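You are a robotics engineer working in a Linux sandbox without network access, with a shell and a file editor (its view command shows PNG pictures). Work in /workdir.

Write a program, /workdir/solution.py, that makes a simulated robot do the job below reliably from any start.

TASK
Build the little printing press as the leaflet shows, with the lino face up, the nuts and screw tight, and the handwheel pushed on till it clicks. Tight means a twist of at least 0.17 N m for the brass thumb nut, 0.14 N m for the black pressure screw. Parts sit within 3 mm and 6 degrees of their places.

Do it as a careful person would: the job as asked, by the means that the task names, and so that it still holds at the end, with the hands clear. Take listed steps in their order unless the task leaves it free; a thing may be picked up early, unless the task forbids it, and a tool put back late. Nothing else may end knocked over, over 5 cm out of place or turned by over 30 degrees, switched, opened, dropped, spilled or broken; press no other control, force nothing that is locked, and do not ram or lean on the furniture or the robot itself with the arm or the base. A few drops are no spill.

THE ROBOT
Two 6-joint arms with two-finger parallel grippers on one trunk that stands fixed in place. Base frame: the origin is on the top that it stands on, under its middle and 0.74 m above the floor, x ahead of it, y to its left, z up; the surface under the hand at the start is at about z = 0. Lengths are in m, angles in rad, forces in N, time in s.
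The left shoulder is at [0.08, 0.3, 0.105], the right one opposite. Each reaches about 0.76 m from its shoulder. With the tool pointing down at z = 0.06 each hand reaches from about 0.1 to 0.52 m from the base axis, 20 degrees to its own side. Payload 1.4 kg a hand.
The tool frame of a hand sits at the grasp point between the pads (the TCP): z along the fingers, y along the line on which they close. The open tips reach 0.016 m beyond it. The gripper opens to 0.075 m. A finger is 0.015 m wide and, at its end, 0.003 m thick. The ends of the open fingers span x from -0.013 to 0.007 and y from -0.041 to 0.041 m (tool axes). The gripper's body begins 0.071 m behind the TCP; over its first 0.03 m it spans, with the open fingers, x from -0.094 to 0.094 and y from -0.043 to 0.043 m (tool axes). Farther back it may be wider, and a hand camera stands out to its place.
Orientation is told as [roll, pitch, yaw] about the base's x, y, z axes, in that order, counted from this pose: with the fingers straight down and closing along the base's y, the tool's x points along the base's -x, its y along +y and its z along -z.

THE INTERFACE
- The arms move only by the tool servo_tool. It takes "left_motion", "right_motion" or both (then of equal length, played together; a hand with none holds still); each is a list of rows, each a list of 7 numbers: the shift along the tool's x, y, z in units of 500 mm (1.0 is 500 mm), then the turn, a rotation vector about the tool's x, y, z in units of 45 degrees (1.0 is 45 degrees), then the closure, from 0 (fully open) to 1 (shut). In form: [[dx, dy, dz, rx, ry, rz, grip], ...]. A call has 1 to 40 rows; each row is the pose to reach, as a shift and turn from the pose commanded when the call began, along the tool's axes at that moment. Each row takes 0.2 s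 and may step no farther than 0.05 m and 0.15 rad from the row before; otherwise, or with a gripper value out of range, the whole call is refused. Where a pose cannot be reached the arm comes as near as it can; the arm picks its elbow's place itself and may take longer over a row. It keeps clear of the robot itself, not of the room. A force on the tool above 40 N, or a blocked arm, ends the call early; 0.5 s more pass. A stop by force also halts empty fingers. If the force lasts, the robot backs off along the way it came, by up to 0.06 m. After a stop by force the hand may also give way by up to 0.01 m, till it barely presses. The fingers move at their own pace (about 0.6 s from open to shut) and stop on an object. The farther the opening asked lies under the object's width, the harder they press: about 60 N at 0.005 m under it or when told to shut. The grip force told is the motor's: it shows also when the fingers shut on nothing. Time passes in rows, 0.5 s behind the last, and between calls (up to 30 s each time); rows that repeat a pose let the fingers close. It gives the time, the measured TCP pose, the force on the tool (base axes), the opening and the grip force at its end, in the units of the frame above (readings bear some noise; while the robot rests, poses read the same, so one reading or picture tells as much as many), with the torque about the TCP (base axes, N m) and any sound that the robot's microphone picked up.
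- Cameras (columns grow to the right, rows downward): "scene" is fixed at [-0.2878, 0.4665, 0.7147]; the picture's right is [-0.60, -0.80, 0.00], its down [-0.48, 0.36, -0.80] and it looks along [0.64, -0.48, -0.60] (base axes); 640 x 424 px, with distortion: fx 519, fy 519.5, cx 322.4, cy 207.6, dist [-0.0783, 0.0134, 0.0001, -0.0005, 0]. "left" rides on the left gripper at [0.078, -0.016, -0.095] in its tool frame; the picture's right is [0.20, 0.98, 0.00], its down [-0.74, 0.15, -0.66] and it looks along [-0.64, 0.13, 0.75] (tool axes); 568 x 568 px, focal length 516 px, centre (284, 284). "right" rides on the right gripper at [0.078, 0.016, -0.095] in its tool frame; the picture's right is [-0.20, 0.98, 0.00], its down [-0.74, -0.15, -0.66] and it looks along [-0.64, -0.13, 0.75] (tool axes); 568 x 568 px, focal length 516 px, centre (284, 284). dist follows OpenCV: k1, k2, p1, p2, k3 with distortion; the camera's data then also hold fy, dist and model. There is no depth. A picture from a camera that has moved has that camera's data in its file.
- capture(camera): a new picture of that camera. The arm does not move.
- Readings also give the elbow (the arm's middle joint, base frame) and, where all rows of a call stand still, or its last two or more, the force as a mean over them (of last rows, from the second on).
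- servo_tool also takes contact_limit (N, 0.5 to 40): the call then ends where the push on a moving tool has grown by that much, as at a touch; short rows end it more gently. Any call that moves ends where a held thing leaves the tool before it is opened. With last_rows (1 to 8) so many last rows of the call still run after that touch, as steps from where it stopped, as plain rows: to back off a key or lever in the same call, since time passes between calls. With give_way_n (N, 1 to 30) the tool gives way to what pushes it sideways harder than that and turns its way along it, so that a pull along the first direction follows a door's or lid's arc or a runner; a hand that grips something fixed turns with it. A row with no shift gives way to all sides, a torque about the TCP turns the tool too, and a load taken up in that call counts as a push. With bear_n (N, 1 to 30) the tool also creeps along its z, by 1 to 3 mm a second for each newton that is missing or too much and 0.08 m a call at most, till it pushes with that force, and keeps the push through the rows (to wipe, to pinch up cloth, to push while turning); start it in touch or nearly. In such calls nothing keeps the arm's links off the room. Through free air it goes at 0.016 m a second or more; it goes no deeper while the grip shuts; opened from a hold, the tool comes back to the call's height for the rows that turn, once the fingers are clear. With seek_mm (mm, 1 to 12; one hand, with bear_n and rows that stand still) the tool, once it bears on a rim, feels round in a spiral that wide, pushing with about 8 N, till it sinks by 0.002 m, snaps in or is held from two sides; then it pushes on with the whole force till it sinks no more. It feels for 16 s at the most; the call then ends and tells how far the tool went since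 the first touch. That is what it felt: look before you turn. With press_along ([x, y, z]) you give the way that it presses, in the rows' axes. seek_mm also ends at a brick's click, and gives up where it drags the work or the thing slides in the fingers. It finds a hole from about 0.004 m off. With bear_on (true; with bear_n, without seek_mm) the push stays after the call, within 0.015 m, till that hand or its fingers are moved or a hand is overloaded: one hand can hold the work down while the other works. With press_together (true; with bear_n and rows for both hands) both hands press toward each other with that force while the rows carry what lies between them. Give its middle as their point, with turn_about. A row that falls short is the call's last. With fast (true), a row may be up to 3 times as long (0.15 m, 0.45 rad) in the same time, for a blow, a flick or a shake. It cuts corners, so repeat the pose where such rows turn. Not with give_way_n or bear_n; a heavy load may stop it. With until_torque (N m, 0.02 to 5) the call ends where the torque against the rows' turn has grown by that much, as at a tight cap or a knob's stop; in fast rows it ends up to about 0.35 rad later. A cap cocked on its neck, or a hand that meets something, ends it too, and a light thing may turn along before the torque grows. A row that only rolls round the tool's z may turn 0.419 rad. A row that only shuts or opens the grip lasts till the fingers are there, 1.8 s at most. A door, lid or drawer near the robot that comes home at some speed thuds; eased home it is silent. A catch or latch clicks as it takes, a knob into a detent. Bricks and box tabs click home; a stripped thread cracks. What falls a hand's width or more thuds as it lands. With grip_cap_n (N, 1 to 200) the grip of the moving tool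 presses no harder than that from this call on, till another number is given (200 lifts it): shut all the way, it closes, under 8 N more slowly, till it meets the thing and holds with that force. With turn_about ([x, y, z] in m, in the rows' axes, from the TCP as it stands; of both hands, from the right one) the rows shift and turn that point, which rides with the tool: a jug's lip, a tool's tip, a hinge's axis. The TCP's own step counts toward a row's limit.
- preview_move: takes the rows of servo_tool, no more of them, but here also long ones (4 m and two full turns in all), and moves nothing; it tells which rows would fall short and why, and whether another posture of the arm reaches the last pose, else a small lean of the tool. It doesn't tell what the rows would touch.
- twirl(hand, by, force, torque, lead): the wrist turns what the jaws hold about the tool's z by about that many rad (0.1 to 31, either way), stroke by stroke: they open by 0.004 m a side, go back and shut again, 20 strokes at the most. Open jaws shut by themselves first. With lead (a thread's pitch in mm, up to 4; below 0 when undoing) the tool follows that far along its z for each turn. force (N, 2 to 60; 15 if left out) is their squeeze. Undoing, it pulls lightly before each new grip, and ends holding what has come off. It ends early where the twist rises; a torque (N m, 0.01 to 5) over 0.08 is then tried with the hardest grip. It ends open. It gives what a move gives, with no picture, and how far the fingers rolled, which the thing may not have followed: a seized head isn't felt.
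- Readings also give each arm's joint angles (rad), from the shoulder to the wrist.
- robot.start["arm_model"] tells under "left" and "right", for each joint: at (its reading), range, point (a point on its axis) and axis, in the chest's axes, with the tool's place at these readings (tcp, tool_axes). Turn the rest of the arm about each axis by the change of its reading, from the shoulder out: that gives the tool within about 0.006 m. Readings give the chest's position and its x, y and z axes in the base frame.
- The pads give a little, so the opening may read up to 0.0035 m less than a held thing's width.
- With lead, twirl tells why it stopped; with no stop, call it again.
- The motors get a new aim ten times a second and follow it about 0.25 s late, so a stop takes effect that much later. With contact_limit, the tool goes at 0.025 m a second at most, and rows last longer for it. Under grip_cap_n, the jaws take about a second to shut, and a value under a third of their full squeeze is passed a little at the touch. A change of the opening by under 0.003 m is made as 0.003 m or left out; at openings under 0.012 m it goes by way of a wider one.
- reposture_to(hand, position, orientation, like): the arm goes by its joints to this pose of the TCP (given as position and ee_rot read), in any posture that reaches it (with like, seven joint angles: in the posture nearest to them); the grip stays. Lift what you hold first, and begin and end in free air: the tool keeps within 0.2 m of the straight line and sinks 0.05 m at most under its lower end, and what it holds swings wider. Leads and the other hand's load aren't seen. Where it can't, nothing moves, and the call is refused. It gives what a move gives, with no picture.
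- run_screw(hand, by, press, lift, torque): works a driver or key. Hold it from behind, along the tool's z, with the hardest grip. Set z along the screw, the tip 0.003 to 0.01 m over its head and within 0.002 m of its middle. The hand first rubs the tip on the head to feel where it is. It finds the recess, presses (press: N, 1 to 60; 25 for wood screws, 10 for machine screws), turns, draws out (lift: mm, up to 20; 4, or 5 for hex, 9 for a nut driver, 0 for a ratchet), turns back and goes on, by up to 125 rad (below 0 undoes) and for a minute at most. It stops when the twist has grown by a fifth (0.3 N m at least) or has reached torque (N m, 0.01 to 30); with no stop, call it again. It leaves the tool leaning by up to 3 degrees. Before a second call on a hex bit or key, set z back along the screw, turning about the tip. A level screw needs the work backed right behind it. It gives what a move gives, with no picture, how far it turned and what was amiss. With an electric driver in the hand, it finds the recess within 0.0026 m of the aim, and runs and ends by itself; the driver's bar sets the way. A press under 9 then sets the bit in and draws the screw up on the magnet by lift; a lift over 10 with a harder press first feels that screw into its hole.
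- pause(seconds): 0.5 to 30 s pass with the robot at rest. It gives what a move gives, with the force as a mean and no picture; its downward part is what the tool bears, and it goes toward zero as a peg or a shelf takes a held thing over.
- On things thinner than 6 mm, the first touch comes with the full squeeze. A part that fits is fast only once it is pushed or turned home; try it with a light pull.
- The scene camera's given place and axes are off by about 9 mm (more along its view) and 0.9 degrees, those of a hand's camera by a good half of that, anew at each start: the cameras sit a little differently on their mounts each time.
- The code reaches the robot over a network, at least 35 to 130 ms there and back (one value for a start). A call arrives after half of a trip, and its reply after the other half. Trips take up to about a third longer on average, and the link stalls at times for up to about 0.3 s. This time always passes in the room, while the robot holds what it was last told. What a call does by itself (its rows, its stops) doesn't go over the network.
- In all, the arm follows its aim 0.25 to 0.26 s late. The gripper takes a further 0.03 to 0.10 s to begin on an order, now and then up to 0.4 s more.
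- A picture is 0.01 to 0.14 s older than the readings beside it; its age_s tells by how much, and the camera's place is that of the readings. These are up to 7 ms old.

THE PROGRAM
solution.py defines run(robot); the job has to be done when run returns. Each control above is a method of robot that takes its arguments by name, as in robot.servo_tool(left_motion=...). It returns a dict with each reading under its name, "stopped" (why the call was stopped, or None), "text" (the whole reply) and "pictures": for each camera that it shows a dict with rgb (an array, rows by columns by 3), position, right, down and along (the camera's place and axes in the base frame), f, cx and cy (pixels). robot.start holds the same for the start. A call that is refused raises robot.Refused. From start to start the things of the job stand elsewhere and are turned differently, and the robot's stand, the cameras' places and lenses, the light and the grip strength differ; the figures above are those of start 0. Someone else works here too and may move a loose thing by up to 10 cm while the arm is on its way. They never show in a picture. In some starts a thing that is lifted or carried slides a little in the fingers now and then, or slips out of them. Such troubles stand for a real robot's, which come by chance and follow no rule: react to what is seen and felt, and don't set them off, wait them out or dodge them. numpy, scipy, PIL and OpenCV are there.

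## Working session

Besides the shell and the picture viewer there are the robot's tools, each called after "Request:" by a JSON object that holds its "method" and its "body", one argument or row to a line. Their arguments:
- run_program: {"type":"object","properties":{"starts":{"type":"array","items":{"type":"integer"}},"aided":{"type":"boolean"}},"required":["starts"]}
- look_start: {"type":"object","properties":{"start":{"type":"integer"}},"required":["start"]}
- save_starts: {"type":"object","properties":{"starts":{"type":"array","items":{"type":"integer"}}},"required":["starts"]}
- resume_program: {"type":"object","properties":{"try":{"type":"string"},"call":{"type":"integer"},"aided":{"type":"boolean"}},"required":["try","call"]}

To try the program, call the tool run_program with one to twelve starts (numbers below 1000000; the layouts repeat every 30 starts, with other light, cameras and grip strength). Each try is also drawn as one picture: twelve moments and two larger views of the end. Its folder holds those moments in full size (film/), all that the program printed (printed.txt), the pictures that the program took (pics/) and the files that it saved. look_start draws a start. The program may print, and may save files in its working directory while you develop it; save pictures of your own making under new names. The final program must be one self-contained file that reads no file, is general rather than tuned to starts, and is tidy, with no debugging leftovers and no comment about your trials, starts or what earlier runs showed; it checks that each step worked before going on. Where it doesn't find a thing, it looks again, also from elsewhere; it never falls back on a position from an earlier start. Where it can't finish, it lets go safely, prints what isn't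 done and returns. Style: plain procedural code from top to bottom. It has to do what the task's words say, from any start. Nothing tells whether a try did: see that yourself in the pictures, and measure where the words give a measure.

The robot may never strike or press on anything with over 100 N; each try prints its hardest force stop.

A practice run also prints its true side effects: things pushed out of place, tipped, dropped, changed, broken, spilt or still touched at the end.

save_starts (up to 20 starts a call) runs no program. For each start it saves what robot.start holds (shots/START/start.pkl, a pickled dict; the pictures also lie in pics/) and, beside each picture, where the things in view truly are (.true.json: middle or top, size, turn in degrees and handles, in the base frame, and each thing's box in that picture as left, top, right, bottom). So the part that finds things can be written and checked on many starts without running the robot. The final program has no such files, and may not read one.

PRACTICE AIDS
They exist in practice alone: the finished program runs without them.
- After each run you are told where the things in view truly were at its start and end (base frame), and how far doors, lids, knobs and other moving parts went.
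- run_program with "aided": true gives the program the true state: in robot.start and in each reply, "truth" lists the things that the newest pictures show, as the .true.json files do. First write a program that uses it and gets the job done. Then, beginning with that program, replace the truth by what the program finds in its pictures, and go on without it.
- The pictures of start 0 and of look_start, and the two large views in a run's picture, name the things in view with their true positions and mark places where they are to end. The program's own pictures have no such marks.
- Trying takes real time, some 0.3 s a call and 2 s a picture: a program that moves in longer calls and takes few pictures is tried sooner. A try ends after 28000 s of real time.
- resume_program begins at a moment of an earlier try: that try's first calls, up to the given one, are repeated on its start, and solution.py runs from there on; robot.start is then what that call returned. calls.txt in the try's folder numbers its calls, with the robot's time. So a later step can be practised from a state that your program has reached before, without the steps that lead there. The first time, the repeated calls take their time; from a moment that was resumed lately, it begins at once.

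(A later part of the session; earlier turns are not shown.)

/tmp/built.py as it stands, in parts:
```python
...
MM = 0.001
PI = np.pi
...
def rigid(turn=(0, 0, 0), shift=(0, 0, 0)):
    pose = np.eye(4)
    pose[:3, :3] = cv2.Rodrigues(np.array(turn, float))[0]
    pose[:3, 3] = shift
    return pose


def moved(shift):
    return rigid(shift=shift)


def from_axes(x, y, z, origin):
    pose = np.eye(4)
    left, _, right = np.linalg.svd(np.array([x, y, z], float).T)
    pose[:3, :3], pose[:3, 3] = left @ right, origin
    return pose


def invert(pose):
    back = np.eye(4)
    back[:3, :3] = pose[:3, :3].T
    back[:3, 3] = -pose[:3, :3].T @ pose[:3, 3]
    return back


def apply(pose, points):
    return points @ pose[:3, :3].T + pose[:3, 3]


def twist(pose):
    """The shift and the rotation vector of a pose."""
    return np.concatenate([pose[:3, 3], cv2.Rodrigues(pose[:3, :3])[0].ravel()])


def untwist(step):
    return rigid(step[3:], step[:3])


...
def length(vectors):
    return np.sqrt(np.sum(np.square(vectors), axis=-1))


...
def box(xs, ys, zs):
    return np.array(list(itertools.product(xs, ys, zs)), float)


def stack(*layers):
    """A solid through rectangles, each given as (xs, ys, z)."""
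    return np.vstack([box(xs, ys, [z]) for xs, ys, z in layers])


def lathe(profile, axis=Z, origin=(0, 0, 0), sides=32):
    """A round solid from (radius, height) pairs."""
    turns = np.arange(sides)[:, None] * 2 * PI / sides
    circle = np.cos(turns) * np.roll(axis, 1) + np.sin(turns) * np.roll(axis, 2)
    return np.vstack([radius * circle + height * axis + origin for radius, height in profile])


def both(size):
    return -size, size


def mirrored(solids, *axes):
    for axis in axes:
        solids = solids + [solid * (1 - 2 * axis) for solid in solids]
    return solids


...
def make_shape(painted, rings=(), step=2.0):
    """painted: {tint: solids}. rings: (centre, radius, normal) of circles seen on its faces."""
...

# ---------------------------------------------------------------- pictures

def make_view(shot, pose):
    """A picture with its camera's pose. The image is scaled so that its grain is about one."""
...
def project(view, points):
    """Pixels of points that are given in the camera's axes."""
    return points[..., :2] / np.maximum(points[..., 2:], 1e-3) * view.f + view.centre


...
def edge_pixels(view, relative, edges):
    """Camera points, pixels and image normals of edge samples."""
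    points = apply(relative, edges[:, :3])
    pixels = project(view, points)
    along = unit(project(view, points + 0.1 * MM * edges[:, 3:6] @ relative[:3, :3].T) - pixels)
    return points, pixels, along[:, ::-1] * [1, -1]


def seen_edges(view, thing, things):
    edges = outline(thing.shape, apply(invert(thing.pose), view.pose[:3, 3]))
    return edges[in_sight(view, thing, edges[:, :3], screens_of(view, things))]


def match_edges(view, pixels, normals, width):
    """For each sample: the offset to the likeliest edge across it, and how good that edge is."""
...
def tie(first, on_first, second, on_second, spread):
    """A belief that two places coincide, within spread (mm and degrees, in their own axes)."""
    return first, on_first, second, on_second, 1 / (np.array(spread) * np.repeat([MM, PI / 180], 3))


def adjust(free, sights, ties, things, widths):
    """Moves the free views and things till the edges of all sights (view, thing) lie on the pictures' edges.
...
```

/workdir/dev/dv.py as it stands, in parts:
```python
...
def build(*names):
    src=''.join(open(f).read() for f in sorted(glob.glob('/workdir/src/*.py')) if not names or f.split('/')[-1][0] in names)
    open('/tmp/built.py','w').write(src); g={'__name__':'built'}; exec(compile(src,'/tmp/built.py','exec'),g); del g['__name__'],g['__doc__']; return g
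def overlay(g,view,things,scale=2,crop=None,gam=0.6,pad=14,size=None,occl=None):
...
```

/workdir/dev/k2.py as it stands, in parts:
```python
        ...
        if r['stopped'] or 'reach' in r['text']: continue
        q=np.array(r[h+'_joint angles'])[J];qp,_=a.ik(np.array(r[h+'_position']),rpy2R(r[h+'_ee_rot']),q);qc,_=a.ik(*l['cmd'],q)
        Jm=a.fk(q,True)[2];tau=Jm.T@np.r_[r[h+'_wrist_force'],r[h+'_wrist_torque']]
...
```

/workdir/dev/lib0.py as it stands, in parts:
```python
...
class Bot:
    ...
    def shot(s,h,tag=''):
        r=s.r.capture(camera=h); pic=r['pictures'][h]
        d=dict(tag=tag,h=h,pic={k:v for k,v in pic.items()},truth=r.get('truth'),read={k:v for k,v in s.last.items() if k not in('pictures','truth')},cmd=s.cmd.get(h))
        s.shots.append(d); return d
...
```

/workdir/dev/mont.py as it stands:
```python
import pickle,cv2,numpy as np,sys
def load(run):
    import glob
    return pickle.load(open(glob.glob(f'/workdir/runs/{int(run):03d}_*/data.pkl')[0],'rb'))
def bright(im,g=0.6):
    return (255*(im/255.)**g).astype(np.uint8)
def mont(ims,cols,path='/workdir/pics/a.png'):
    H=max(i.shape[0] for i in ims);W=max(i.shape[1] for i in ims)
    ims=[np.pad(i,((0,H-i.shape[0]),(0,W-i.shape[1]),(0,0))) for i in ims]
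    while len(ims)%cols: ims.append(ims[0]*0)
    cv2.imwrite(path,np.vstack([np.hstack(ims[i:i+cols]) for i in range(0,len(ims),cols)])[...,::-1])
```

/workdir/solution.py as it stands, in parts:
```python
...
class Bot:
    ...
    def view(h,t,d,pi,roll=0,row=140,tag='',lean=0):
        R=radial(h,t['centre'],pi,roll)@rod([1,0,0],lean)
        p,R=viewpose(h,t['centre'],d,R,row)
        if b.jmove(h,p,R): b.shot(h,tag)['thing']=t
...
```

View /workdir/pics/b.png

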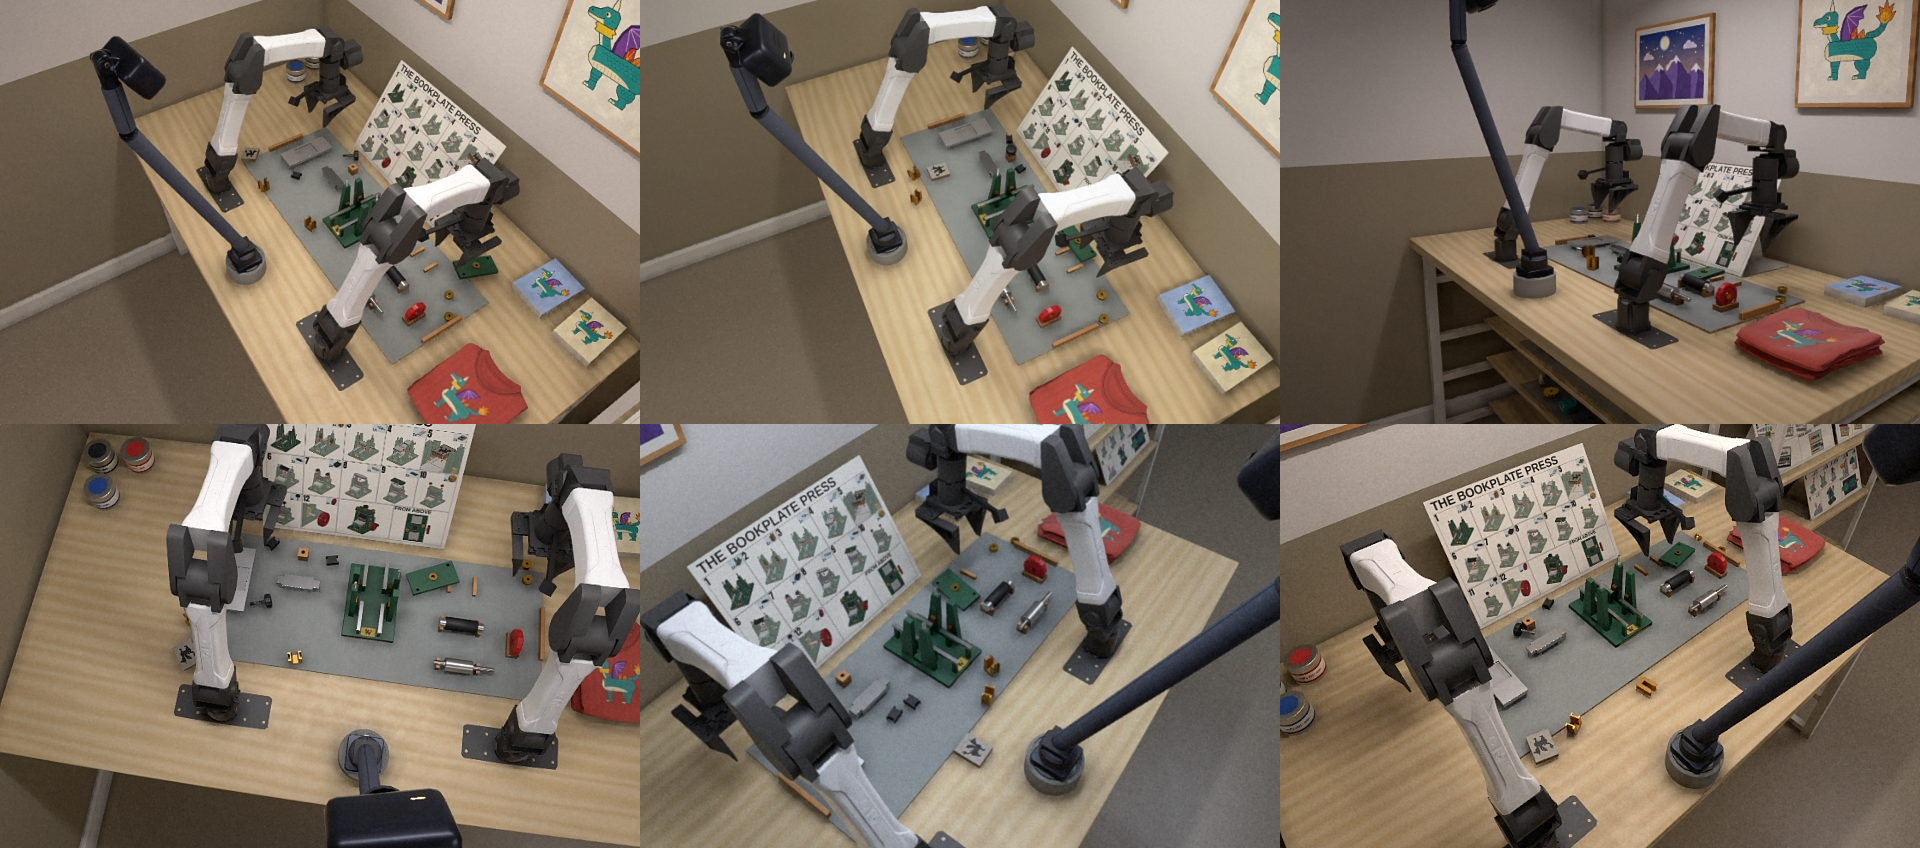

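```bash
cd /workdir/src; cat > b_shapes.py <<'E'

# ---------------------------------------------------------------- the press and its parts
# Every part is drawn as it sits in the press: x along the bed, y along the rollers, z up.

STUDS = [np.array([-18.5, 41, 0]), np.array([18.5, -41, 0])]


def frame_shape():
    post = np.vstack([stack(((10.6, 41.8), (35.2, 46.9), 11.7), ((11.6, 26), (35.2, 46.9), 121.9)),
                      box([10.6], (35.2, 46.9), [120])])
    legs = [box(xs, (18.9, 25.3), (11.7, 43.3)) for xs in ((20.2, 29.9), (69.5, 79))]
    guide = stack(((15, 26.2), (29.6, 35.2), 44.1), ((15, 26.2), (29.6, 35.2), 58.8), ((15, 26.2), (34, 35.2), 62.5))
    studs = [lathe([(2.95, 121.9), (2.95, 145.3), (2, 146.2)], origin=stud, sides=16) for stud in STUDS]
    return make_shape({
        "green": [box(both(85), both(55.9), (1.3, 11.7))] + mirrored([post] + legs, X, Y)
        + mirrored([box(both(10.6), (35.2, 46.9), (11.7, 21.6))], Y),
        "steel": mirrored([box((16.9, 82.1), (18, 26.2), (43.3, 50))], X, Y) + studs,
        "bronze": mirrored([guide], X, Y)}, step=3)


def board_shape():
    """The parts board with its wooden rests, in the frame's axes."""
    rests = mirrored([box((-80, 40), (354, 366), (0, 24))], Y) + [box((80, 102), (154, 176), (0, 23))]
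    rests += [box((52, 91), both(4) + np.array(y), (0, 10)) for y in (-167, -224)]
    for x, half, ys in ((-30, 17, (-153.5, -236.5)), (-120, 12, (-152.5, -233.5))):
        for y in ys:
            rests += [box(both(half) + np.array(x), (y - 4, y + 4), (0, 9))]
            rests += [box((x + side * half, x + side * (half - 6)), (y - 4, y + 4), (9, 22)) for side in (-1, 1)]
    rests += [box((-83, -25), ys, (0, 13)) for ys in ((-304.5, -300), (-324, -319.5))]
    return make_shape({"grey": [box((-170, 130), both(380), (-6, 0))], "wood": rests}, step=5)


def surroundings_shape():
    """Room to keep out of, in the frame's axes: the leaflet, the wall and the goods beside the board."""
    return make_shape({"grey": [stack(((153, 400), (-200, 320), -6), ((275, 400), (-200, 320), 270)),
                                box((350, 400), both(800), (-6, 700)), box((220, 400), both(800), (-6, 30)),
                                box((-200, 50), (-800, -415), (-6, 45)), box((120, 400), (600, 800), (-6, 60))]}, step=15)


def bearing_shape():
    foot = stack((both(8.55), both(9), 0), (both(10.06), both(9), 2.5), (both(10.06), both(9), 9.1))
    prong = stack(((5.23, 10.06), both(9), 9.1), ((5.23, 10.06), both(9), 31), ((8, 10.06), both(9), 36))
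    flange = stack(((10.06, 14), (7.7, 9), 2.5), ((10.06, 14), (6.25, 9), 5.5), ((10.06, 14), (6.25, 9), 36))
    return make_shape({"bronze": [foot] + mirrored([prong], X) + mirrored([flange], X, Y)}, step=1.5)


def block_shape():
    core = stack((both(8.3), both(4.9), 0), (both(10.06), both(6.25), 2.5), (both(10.06), both(6.25), 16))
    cheek = stack((both(14), (7.7, 9), 5), (both(14), (6.25, 9), 8), (both(14), (6.25, 9), 16))
    return make_shape({"black": [core] + mirrored([cheek], Y)}, step=1.5)


def steel_roller_shape():
    return make_shape({"steel": [lathe([(13, -29), (14, -28), (14, 28), (13, 29)], Y),
                                 lathe([(4, -78), (5, -77), (5, 49), (4, 50)], Y, sides=20)]})


def rubber_roller_shape():
    return make_shape({"black": [lathe([(13.85, -34.5), (13.85, 34.5)], Y)], "steel": [lathe([(10, -47), (10, 47)], Y)]})


def bed_shape():
    rim = mirrored([box((27.8, 75), both(28.75), (5, 10))], X) + mirrored([box(both(27.8), (22.2, 28.75), (5, 10))], Y)
    return make_shape({"steel": [box(both(75), both(28.75), (0.3, 5))] + rim}, step=2.5)


def lino_shape():
    return make_shape({"wood": [box(both(27), both(21.8), (0.7, 10.5))], "print": [box(both(27), both(21.8), (10.5, 12.8))]})


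def yoke_shape():
    return make_shape({"steel": [box(both(14), both(34), (0.2, 9.9))] + mirrored([box(both(8.9), (34, 47), (0.2, 9.9))], Y)})


def bridge_shape():
    holes = [((0, 0, 14), 3.6, Z)] + [(stud + z * Z, 3.2, way * Z) for stud in STUDS for z, way in ((9.9, 1), (0, -1))]
    return make_shape({"green": [box(both(26), both(53), (0, 9.9))], "brass": [lathe([(9.1, 9.9), (9.1, 14)], sides=24)]}, holes)


def nut_shape():
    return make_shape({"brass": [lathe([(10.8, 4), (10.8, 14)]), lathe([(6, 0), (6, 4)], sides=20)]},
                      [((0, 0, 14), 2.75, Z), ((0, 0, 0), 2.75, -Z)], step=1.5)


def screw_shape():
    return make_shape({"black": [lathe([(14.7, 36), (14.7, 46.5), (13.5, 48)])],
                       "steel": [lathe([(2.7, 0), (4, 1.5), (4, 36)], sides=20)]}, step=1.5)


def wheel_shape():
    disc = lathe([(26, 0), (28, -2), (28, -12), (26, -14)], Y, sides=40)
    return make_shape({"red": [disc]}, [((0, 0, 0), 4.9, Y), ((0, -14, 0), 20.4, -Y), ((0, -14, 0), 9.1, -Y)])


def along(axis, places, start=(0, 0, 0)):
    return [np.add(start, place * axis) for place in places]


def make_kind(name, shape, tint, ups, grips, axis=Z, folds=2):
    """ups: the ways up that it can rest. grips: (closing axis, width, middles). It looks the same folds times round axis."""
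    return Record(name=name, shape=shape, tint=tint, ups=ups, grips=grips, axis=axis, round=folds > 2,
                  twins=np.array([rigid(axis * 2 * PI * k / folds) for k in range(folds)]), grasps=None)


def make_kinds():
    kinds = [
        make_kind("bearing", bearing_shape(), "bronze", [Z, Y, X],
                  [(Y, 18, [(x, 0, z) for x in (-7, 0, 7) for z in (8, 19, 28)]), (X, 28, along(Z, (12, 20, 28)))]),
        make_kind("block", block_shape(), "black", [Z, Y, X, -Z],
                  [(Y, 18, [(x, 0, z) for x in (-5, 0, 5) for z in (8, 11)]), (X, 28, along(Z, (9, 12)))]),
        make_kind("steel roller", steel_roller_shape(), "steel", [Z],
                  [(X, 28, along(Y, (-12, 0, 12))), (X, 10, along(Y, (-62, -69)))], Y, 24),
        make_kind("rubber roller", rubber_roller_shape(), "black", [Z], [(X, 28, along(Y, (-16, -8, 0, 8, 16)))], Y, 24),
        make_kind("bed", bed_shape(), "steel", [Z], [(Y, 58, along(X, (0, -35, 35, -48, 48, -60, 60), 6 * Z))]),
        make_kind("lino", lino_shape(), "print", [Z, -Z],
                  [(Y, 44, [(x, 0, z) for x in (-16, -8, 0, 8, 16) for z in (9, 12)]),
                   (X, 54, [(0, y, z) for y in (-10, 0, 10) for z in (9, 12)])]),
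        make_kind("yoke", yoke_shape(), "steel", [Z], [(X, 28, along(Y, (-20, -10, 0, 10, 20), 6 * Z))]),
        make_kind("bridge", bridge_shape(), "green", [Z, -Z], [(X, 52, [(0, y, z) for y in (-24, -12, 0, 12, 24) for z in (6, 9)])]),
        make_kind("nut", nut_shape(), "brass", [Z, -Z, X], [(X, 22, along(Z, (8, 11))), (Z, 14, [(0, 0, 7)]), (-Z, 14, [(0, 0, 7)])], Z, 24),
        make_kind("screw", screw_shape(), "black", [X, Z, -Z], [(X, 30, along(Z, (39, 43))), (X, 8, along(Z, (18, 26)))], Z, 24),
        make_kind("handwheel", wheel_shape(), "red", [Z, Y, -Y],
                  [(X, 56, [(0, -7, 0)]), (Y, 14, [(0, -7, 20)]), (-Y, 14, [(0, -7, 20)])], Y, 24),
        make_kind("frame", frame_shape(), "green", [Z], [])]
    return {kind.name: kind for kind in kinds}


# ---------------------------------------------------------------- the hand, in the tool's axes

def finger_solids(opening):
    cuts = [((-4.5, 6.4), (0, 2.7), 16), ((-13.5, 6.8), (0, 4.1), 6), ((-27.4, 7.8), (0, 6.6), -12.6),
            ((-42, 8.8), (0.9, 13.5), -32), ((-66, 13), (0.5, 19), -52)]
    solids = [stack(a, b) for a, b in zip(cuts, cuts[1:])] + [box((-93, 14), (0, 22), (-66, -52))]
    return mirrored([solid + Y * opening / 2 for solid in solids], Y)


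@functools.cache
def fingers_shape(opening):
    return make_shape({"black": finger_solids(opening)}, step=1.5)


@functools.cache
def hand_shape(side, opening):
    """The whole hand at an opening in whole mm. side is 1 for the left one and -1 for the right."""
    camera = np.array([87, -18 * side, -105])
    body = [box((-94, 8), both(44), (-84, -66)), box((-94, -70), both(18), (-110, -84)),
            lathe([(32, -84), (32, -196)], origin=(-44, 0, 0), sides=12),
            np.vstack([box(both(5), both(5), both(5)) + end for end in (camera, (-20, 0, -114))]),
            lathe([(12, -19), (20, -8), (20, 8), (12, 19)], origin=camera, sides=8)]
    return make_shape({"black": finger_solids(opening) + body}, step=4)

E
cat > d_arms.py <<'E'

# ---------------------------------------------------------------- the arms' kinematics
# Joints: base, shoulder, elbow, wrist pitch, wrist yaw, roll. All of this works on stacks of poses, too.

JOINTS = [0, 1, 3, 4, 5, 6]
SHOULDER, UPPER_ARM, FOREARM, WRIST = 0.02 * X, 0.264 * Z, 0.245 * X + 0.06 * Z, -0.074 * Z
TOOL_DOWN = np.diag([-1.0, 1, -1, 1])
FLANGE = moved((-0.044, 0, -0.1663)) @ TOOL_DOWN
ARM_BALLS = [(0, (0, 0, -75), 55), (0, (12, 0, -10), 52), (1, (0, 0, 60), 42), (1, (0, 0, 110), 36), (1, (0, 0, 160), 36),
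             (1, (0, 0, 210), 42), (2, (0, 0, 5), 55), (2, (40, 0, 55), 48), (2, (95, 0, 60), 35), (2, (145, 0, 60), 33),
             (2, (195, 0, 60), 35), (3, (0, 0, -5), 48), (3, (68, 0, -74), 44)]
HAND_BALLS = [((-44, 0, -160), 40), ((-48, 0, -115), 42), ((-70, 26, -70), 36), ((-70, -26, -70), 36), ((-14, 26, -66), 38),
              ((-14, -26, -66), 38), ((-10, 36, -18), 24), ((-10, -36, -18), 24), ((-8, 0, -14), 30), ((0, 38, 8), 10),
              ((0, -38, 8), 10), ((35, 0, -110), 18), ((87, 0, -105), 22)]
RADII = np.array([ball[-1] for ball in ARM_BALLS + HAND_BALLS]) * MM
POLE = np.array([[40, 0, 15, 48], [35, 0, 55, 38]] + [[40 - 0.33 * z, 0, z, 26] for z in range(90, 600, 35)]) * MM


def spin(axis, angles):
    """A stack of turns about coordinate axis 0, 1 or 2."""
    poses = np.zeros(np.shape(angles) + (4, 4)) + np.eye(4)
    i, j = (axis + 1) % 3, (axis + 2) % 3
    poses[..., i, i] = poses[..., j, j] = np.cos(angles)
    poses[..., j, i] = np.sin(angles)
    poses[..., i, j] = -poses[..., j, i]
    return poses


def links(arm, joints):
    """The poses of turret, upper arm, forearm, wrist and tool."""
    q = np.moveaxis(joints, -1, 0)
    turret = moved(arm.base) @ spin(2, q[0])
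    upper = turret @ moved(SHOULDER) @ spin(1, q[1])
    fore = upper @ moved(UPPER_ARM) @ spin(1, q[2] - PI / 2)
    wrist = fore @ moved(FOREARM) @ spin(1, q[3] - PI / 2)
    return turret, upper, fore, wrist, wrist @ moved(WRIST) @ spin(0, PI / 2 - q[4]) @ spin(2, -q[5]) @ FLANGE


def solve(arm, tools):
    """The joints that give these tool poses; not a number where the arm is too short."""
    hand = tools @ invert(FLANGE)
    out = hand[..., :3, 3] - arm.base
    base = np.arctan2(out[..., 1], out[..., 0])
    hand = spin(2, -base) @ hand
    pitch = np.arctan2(hand[..., 0, 2], hand[..., 2, 2])
    far = length(out[..., :2]) - SHOULDER[0] - WRIST[2] * np.sin(pitch)
    high = out[..., 2] - WRIST[2] * np.cos(pitch)
    upper, fore = UPPER_ARM[2], length(FOREARM)
    cosine = (far ** 2 + high ** 2 - upper ** 2 - fore ** 2) / (2 * upper * fore)
    bend = np.arccos(np.where(np.abs(cosine) < 1, cosine, np.nan))
    shoulder = np.arctan2(far, high) - np.arctan2(fore * np.sin(bend), upper + fore * np.cos(bend))
    elbow = bend + np.arctan2(FOREARM[2], FOREARM[0])
    return np.stack([base, shoulder, elbow, pitch + PI - shoulder - elbow, PI / 2 + np.arcsin(hand[..., 1, 2].clip(-1, 1)),
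                     np.arctan2(-hand[..., 1, 0], hand[..., 1, 1])], axis=-1)


def joint_errors(errors, joints):
    """How far the joints truly stand from their readings: an offset each, and sag under the arm's weight."""
    q = np.moveaxis(joints, -1, 0)
    hand = 0.15 * np.sin(q[1] + q[2] + q[3])
    fore = hand + 0.25 * np.sin(q[1] + q[2] - 0.24)
    levers = np.stack([0 * hand, fore + 0.26 * np.sin(q[1]), fore, hand, 0.1 * np.cos(q[4]), 0 * hand], axis=-1)
    return errors[:6] + errors[6:12] * levers


def camera_at(arm, joints, errors=None):
    """Where the hand's camera truly is at these joint readings."""
    errors = arm.errors if errors is None else errors
    return links(arm, joints + joint_errors(errors, joints))[-1] @ arm.lens @ untwist(errors[12:])


def tool_at(arm, joints):
    """Where the fingers truly are at these joint readings."""
    return camera_at(arm, joints) @ invert(arm.eye)


def joints_for(arm, tools):
    """The joint readings that truly bring the fingers to these poses."""
    true = solve(arm, tools @ arm.eye @ invert(arm.lens @ untwist(arm.errors[12:])))
    return true - joint_errors(arm.errors, true - joint_errors(arm.errors, true))


def balls(arm, joints):
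    """The middles of the balls that stand for the arm and its hand."""
    poses = links(arm, joints + joint_errors(arm.errors, joints))
    hand = [(4, np.add(at, -0.2 * arm.side * max(at[0], 0) * Y), radius) for at, radius in HAND_BALLS]
    return np.stack([poses[link][..., :3, :3] @ np.multiply(at, MM) + poses[link][..., :3, 3]
                     for link, at, _ in ARM_BALLS + hand], axis=-2)


def ball_gap(middles, radii, others, other_radii):
    return (length(middles[..., None, :] - others[..., None, :, :]) - radii[:, None] - other_radii).min((-1, -2))


def body_gap(arm, middles):
    """The clearance of an arm's balls from its own lower links, from the pole and from the table."""
    outer = len(ARM_BALLS) - 1
    own = ball_gap(middles[..., outer:, :], RADII[outer:], middles[..., :6, :], RADII[:6])
    pole = ball_gap(middles[..., 4:, :], RADII[4:], POLE[:, :3], POLE[:, 3])
    table = (middles[..., 6:outer + 2, 2] - RADII[6:outer + 2]).min(-1)
    return np.minimum(np.minimum(own, pole), table)


def strain(arm, joints, spare=0.03):
    """A cost for postures: it grows near the joints' ends and the body, and is infinite beyond them."""
    room = np.minimum(joints - arm.limits[:, 0], arm.limits[:, 1] - joints)
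    fine = (room > spare).all(-1)
    cost = np.full(joints.shape[:-1], np.inf)
    clearance = body_gap(arm, balls(arm, joints[fine]))
    cost[fine] = np.where(clearance > 0, np.exp(-clearance.clip(0) / 0.015) + np.exp(-room[fine] / 0.1).sum(-1)
                          + 0.3 * (joints[fine][:, 4] - PI / 2) ** 2, np.inf)
    return cost


def read_pose(reading, name):
    roll, pitch, yaw = reading[name + "_ee_rot"]
    return rigid(yaw * Z, reading[name + "_position"]) @ rigid(pitch * Y) @ rigid(roll * X) @ TOOL_DOWN


def camera_pose(shot):
    return from_axes(shot["right"], shot["down"], shot["along"], shot["position"])


def make_arm(start, name):
    model = start["arm_model"][name]
    limits = np.array(model["range"])[JOINTS]
    limits[2, 0], limits[4] = 0.5, (0.4, PI - 0.4)
    side = 1 if name == "left" else -1
    arm = Record(name=name, side=side, limits=limits, errors=np.zeros(18), held=None,
                 base=np.array(start["chest position"]) + model["point"][1] - rigid(model["at"][0] * Z)[:3, :3] @ SHOULDER,
                 lens=invert(read_pose(start, name)) @ camera_pose(start["pictures"][name]))
    arm.eye = arm.lens
    return arm

E
cd ../dev; cat > h2.py <<'E'
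from dv import *
g=build('a','b','c','d');globals().update(g)
t=time.time();K=make_kinds();print(time.time()-t,{k:(len(v.shape.edges),len(v.shape.planes)) for k,v in K.items()});t=time.time();H=hand_shape(1,30);print(time.time()-t,len(H.hull_points),len(H.planes))
d=load(11);st=d['start'];A={h:make_arm(st,h) for h in('left','right')}
for h,a in A.items():
    q=np.array(st[h+'_joint angles'])[JOINTS];print(a.base,twist(invert(links(a,q)[-1])@read_pose(st,h))*1000,(solve(a,read_pose(st,h))-q)*1000)
Q=np.random.uniform(a.limits[:,0],a.limits[:,1],(20000,6));t=time.time();E=np.abs(solve(a,links(a,Q)[-1])-Q).max(1);print(np.mean(E<1e-6),time.time()-t);t=time.time();print(np.isfinite(strain(a,Q)).mean(),time.time()-t)
def draw(im,view,M,R,sc=1):
    for m,r in zip(apply(invert(view.pose),M),R):
        if m[2]>0.05: cv2.circle(im,tuple(project(view,m).round().astype(int)),int(view.f*r/m[2]),(0,255,0),1,cv2.LINE_AA)
ims=[]
for i in(0,3,5):
    s=d['shots'][i];v=make_view(s['pic'],camera_pose(s['pic']));q=np.array(s['read']['right_joint angles'])[JOINTS]
    th=Record(shape=fingers_shape(75),pose=links(A['right'],q)[-1],swell=0);best=None
    for k in range(60):
        v.pose=camera_pose(s['pic'])@rigid(np.random.normal(size=3)*0.04);adjust([v],[(v,th)],[tie(Record(pose=camera_pose(s['pic'])),np.eye(4),v,np.eye(4),[8,8,8,3,3,2])],[],(10,8,6,4,3,2))
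        w=match_edges(v,*edge_pixels(v,invert(v.pose)@th.pose,seen_edges(v,th,[]))[1:],1.5)[1].mean()
        if best is None or w>best[0]: best=(w,v.pose)
    v.pose=best[1];th.shape=hand_shape(-1,75);im=overlay(g,v,[th],1,[0,0,568,568])[::-1,::-1].copy();draw(im,v,balls(A['right'],q)[6:13],RADII[6:13]);ims.append(im[::-1,::-1])
for n in(7,9,14):
    st=pickle.load(open(f'../shots/{n}/start.pkl','rb'));p=st['pictures']['scene'];v=make_view(p,camera_pose(p));im=bright(p['rgb']).copy()
    for h in A: draw(im,v,balls(A[h],np.array(st[h+'_joint angles'])[JOINTS]),RADII)
    draw(im,v,POLE[:,:3],POLE[:,3]);ims.append(im)
mont(ims,3)
E
python h2.py
```

```text
0.11004877090454102 {'bearing': (596, 50), 'block': (370, 24), 'steel roller': (1888, 160), 'rubber roller': (1600, 68), 'bed': (512, 30), 'lino': (220, 12), 'yoke': (304, 18), 'bridge': (492, 32), 'nut': (412, 56), 'screw': (988, 108), 'handwheel': (707, 122), 'frame': (2748, 214)}
0.01749134063720703 1693 124
[0.06  0.3   0.105] [ 0.321 -8.397 -0.135 13.765 -0.468  0.   ] [-15.989  -1.86    2.281  -0.878  13.817 -15.989]
[ 0.06  -0.3    0.105] [-0.142 -0.273 -0.478 -0.36  -2.46   1.987] [-1.095 -1.732  0.168 -0.894 -0.322  0.905]
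0.78945 0.028283357620239258
0.52945 0.5561316013336182
```

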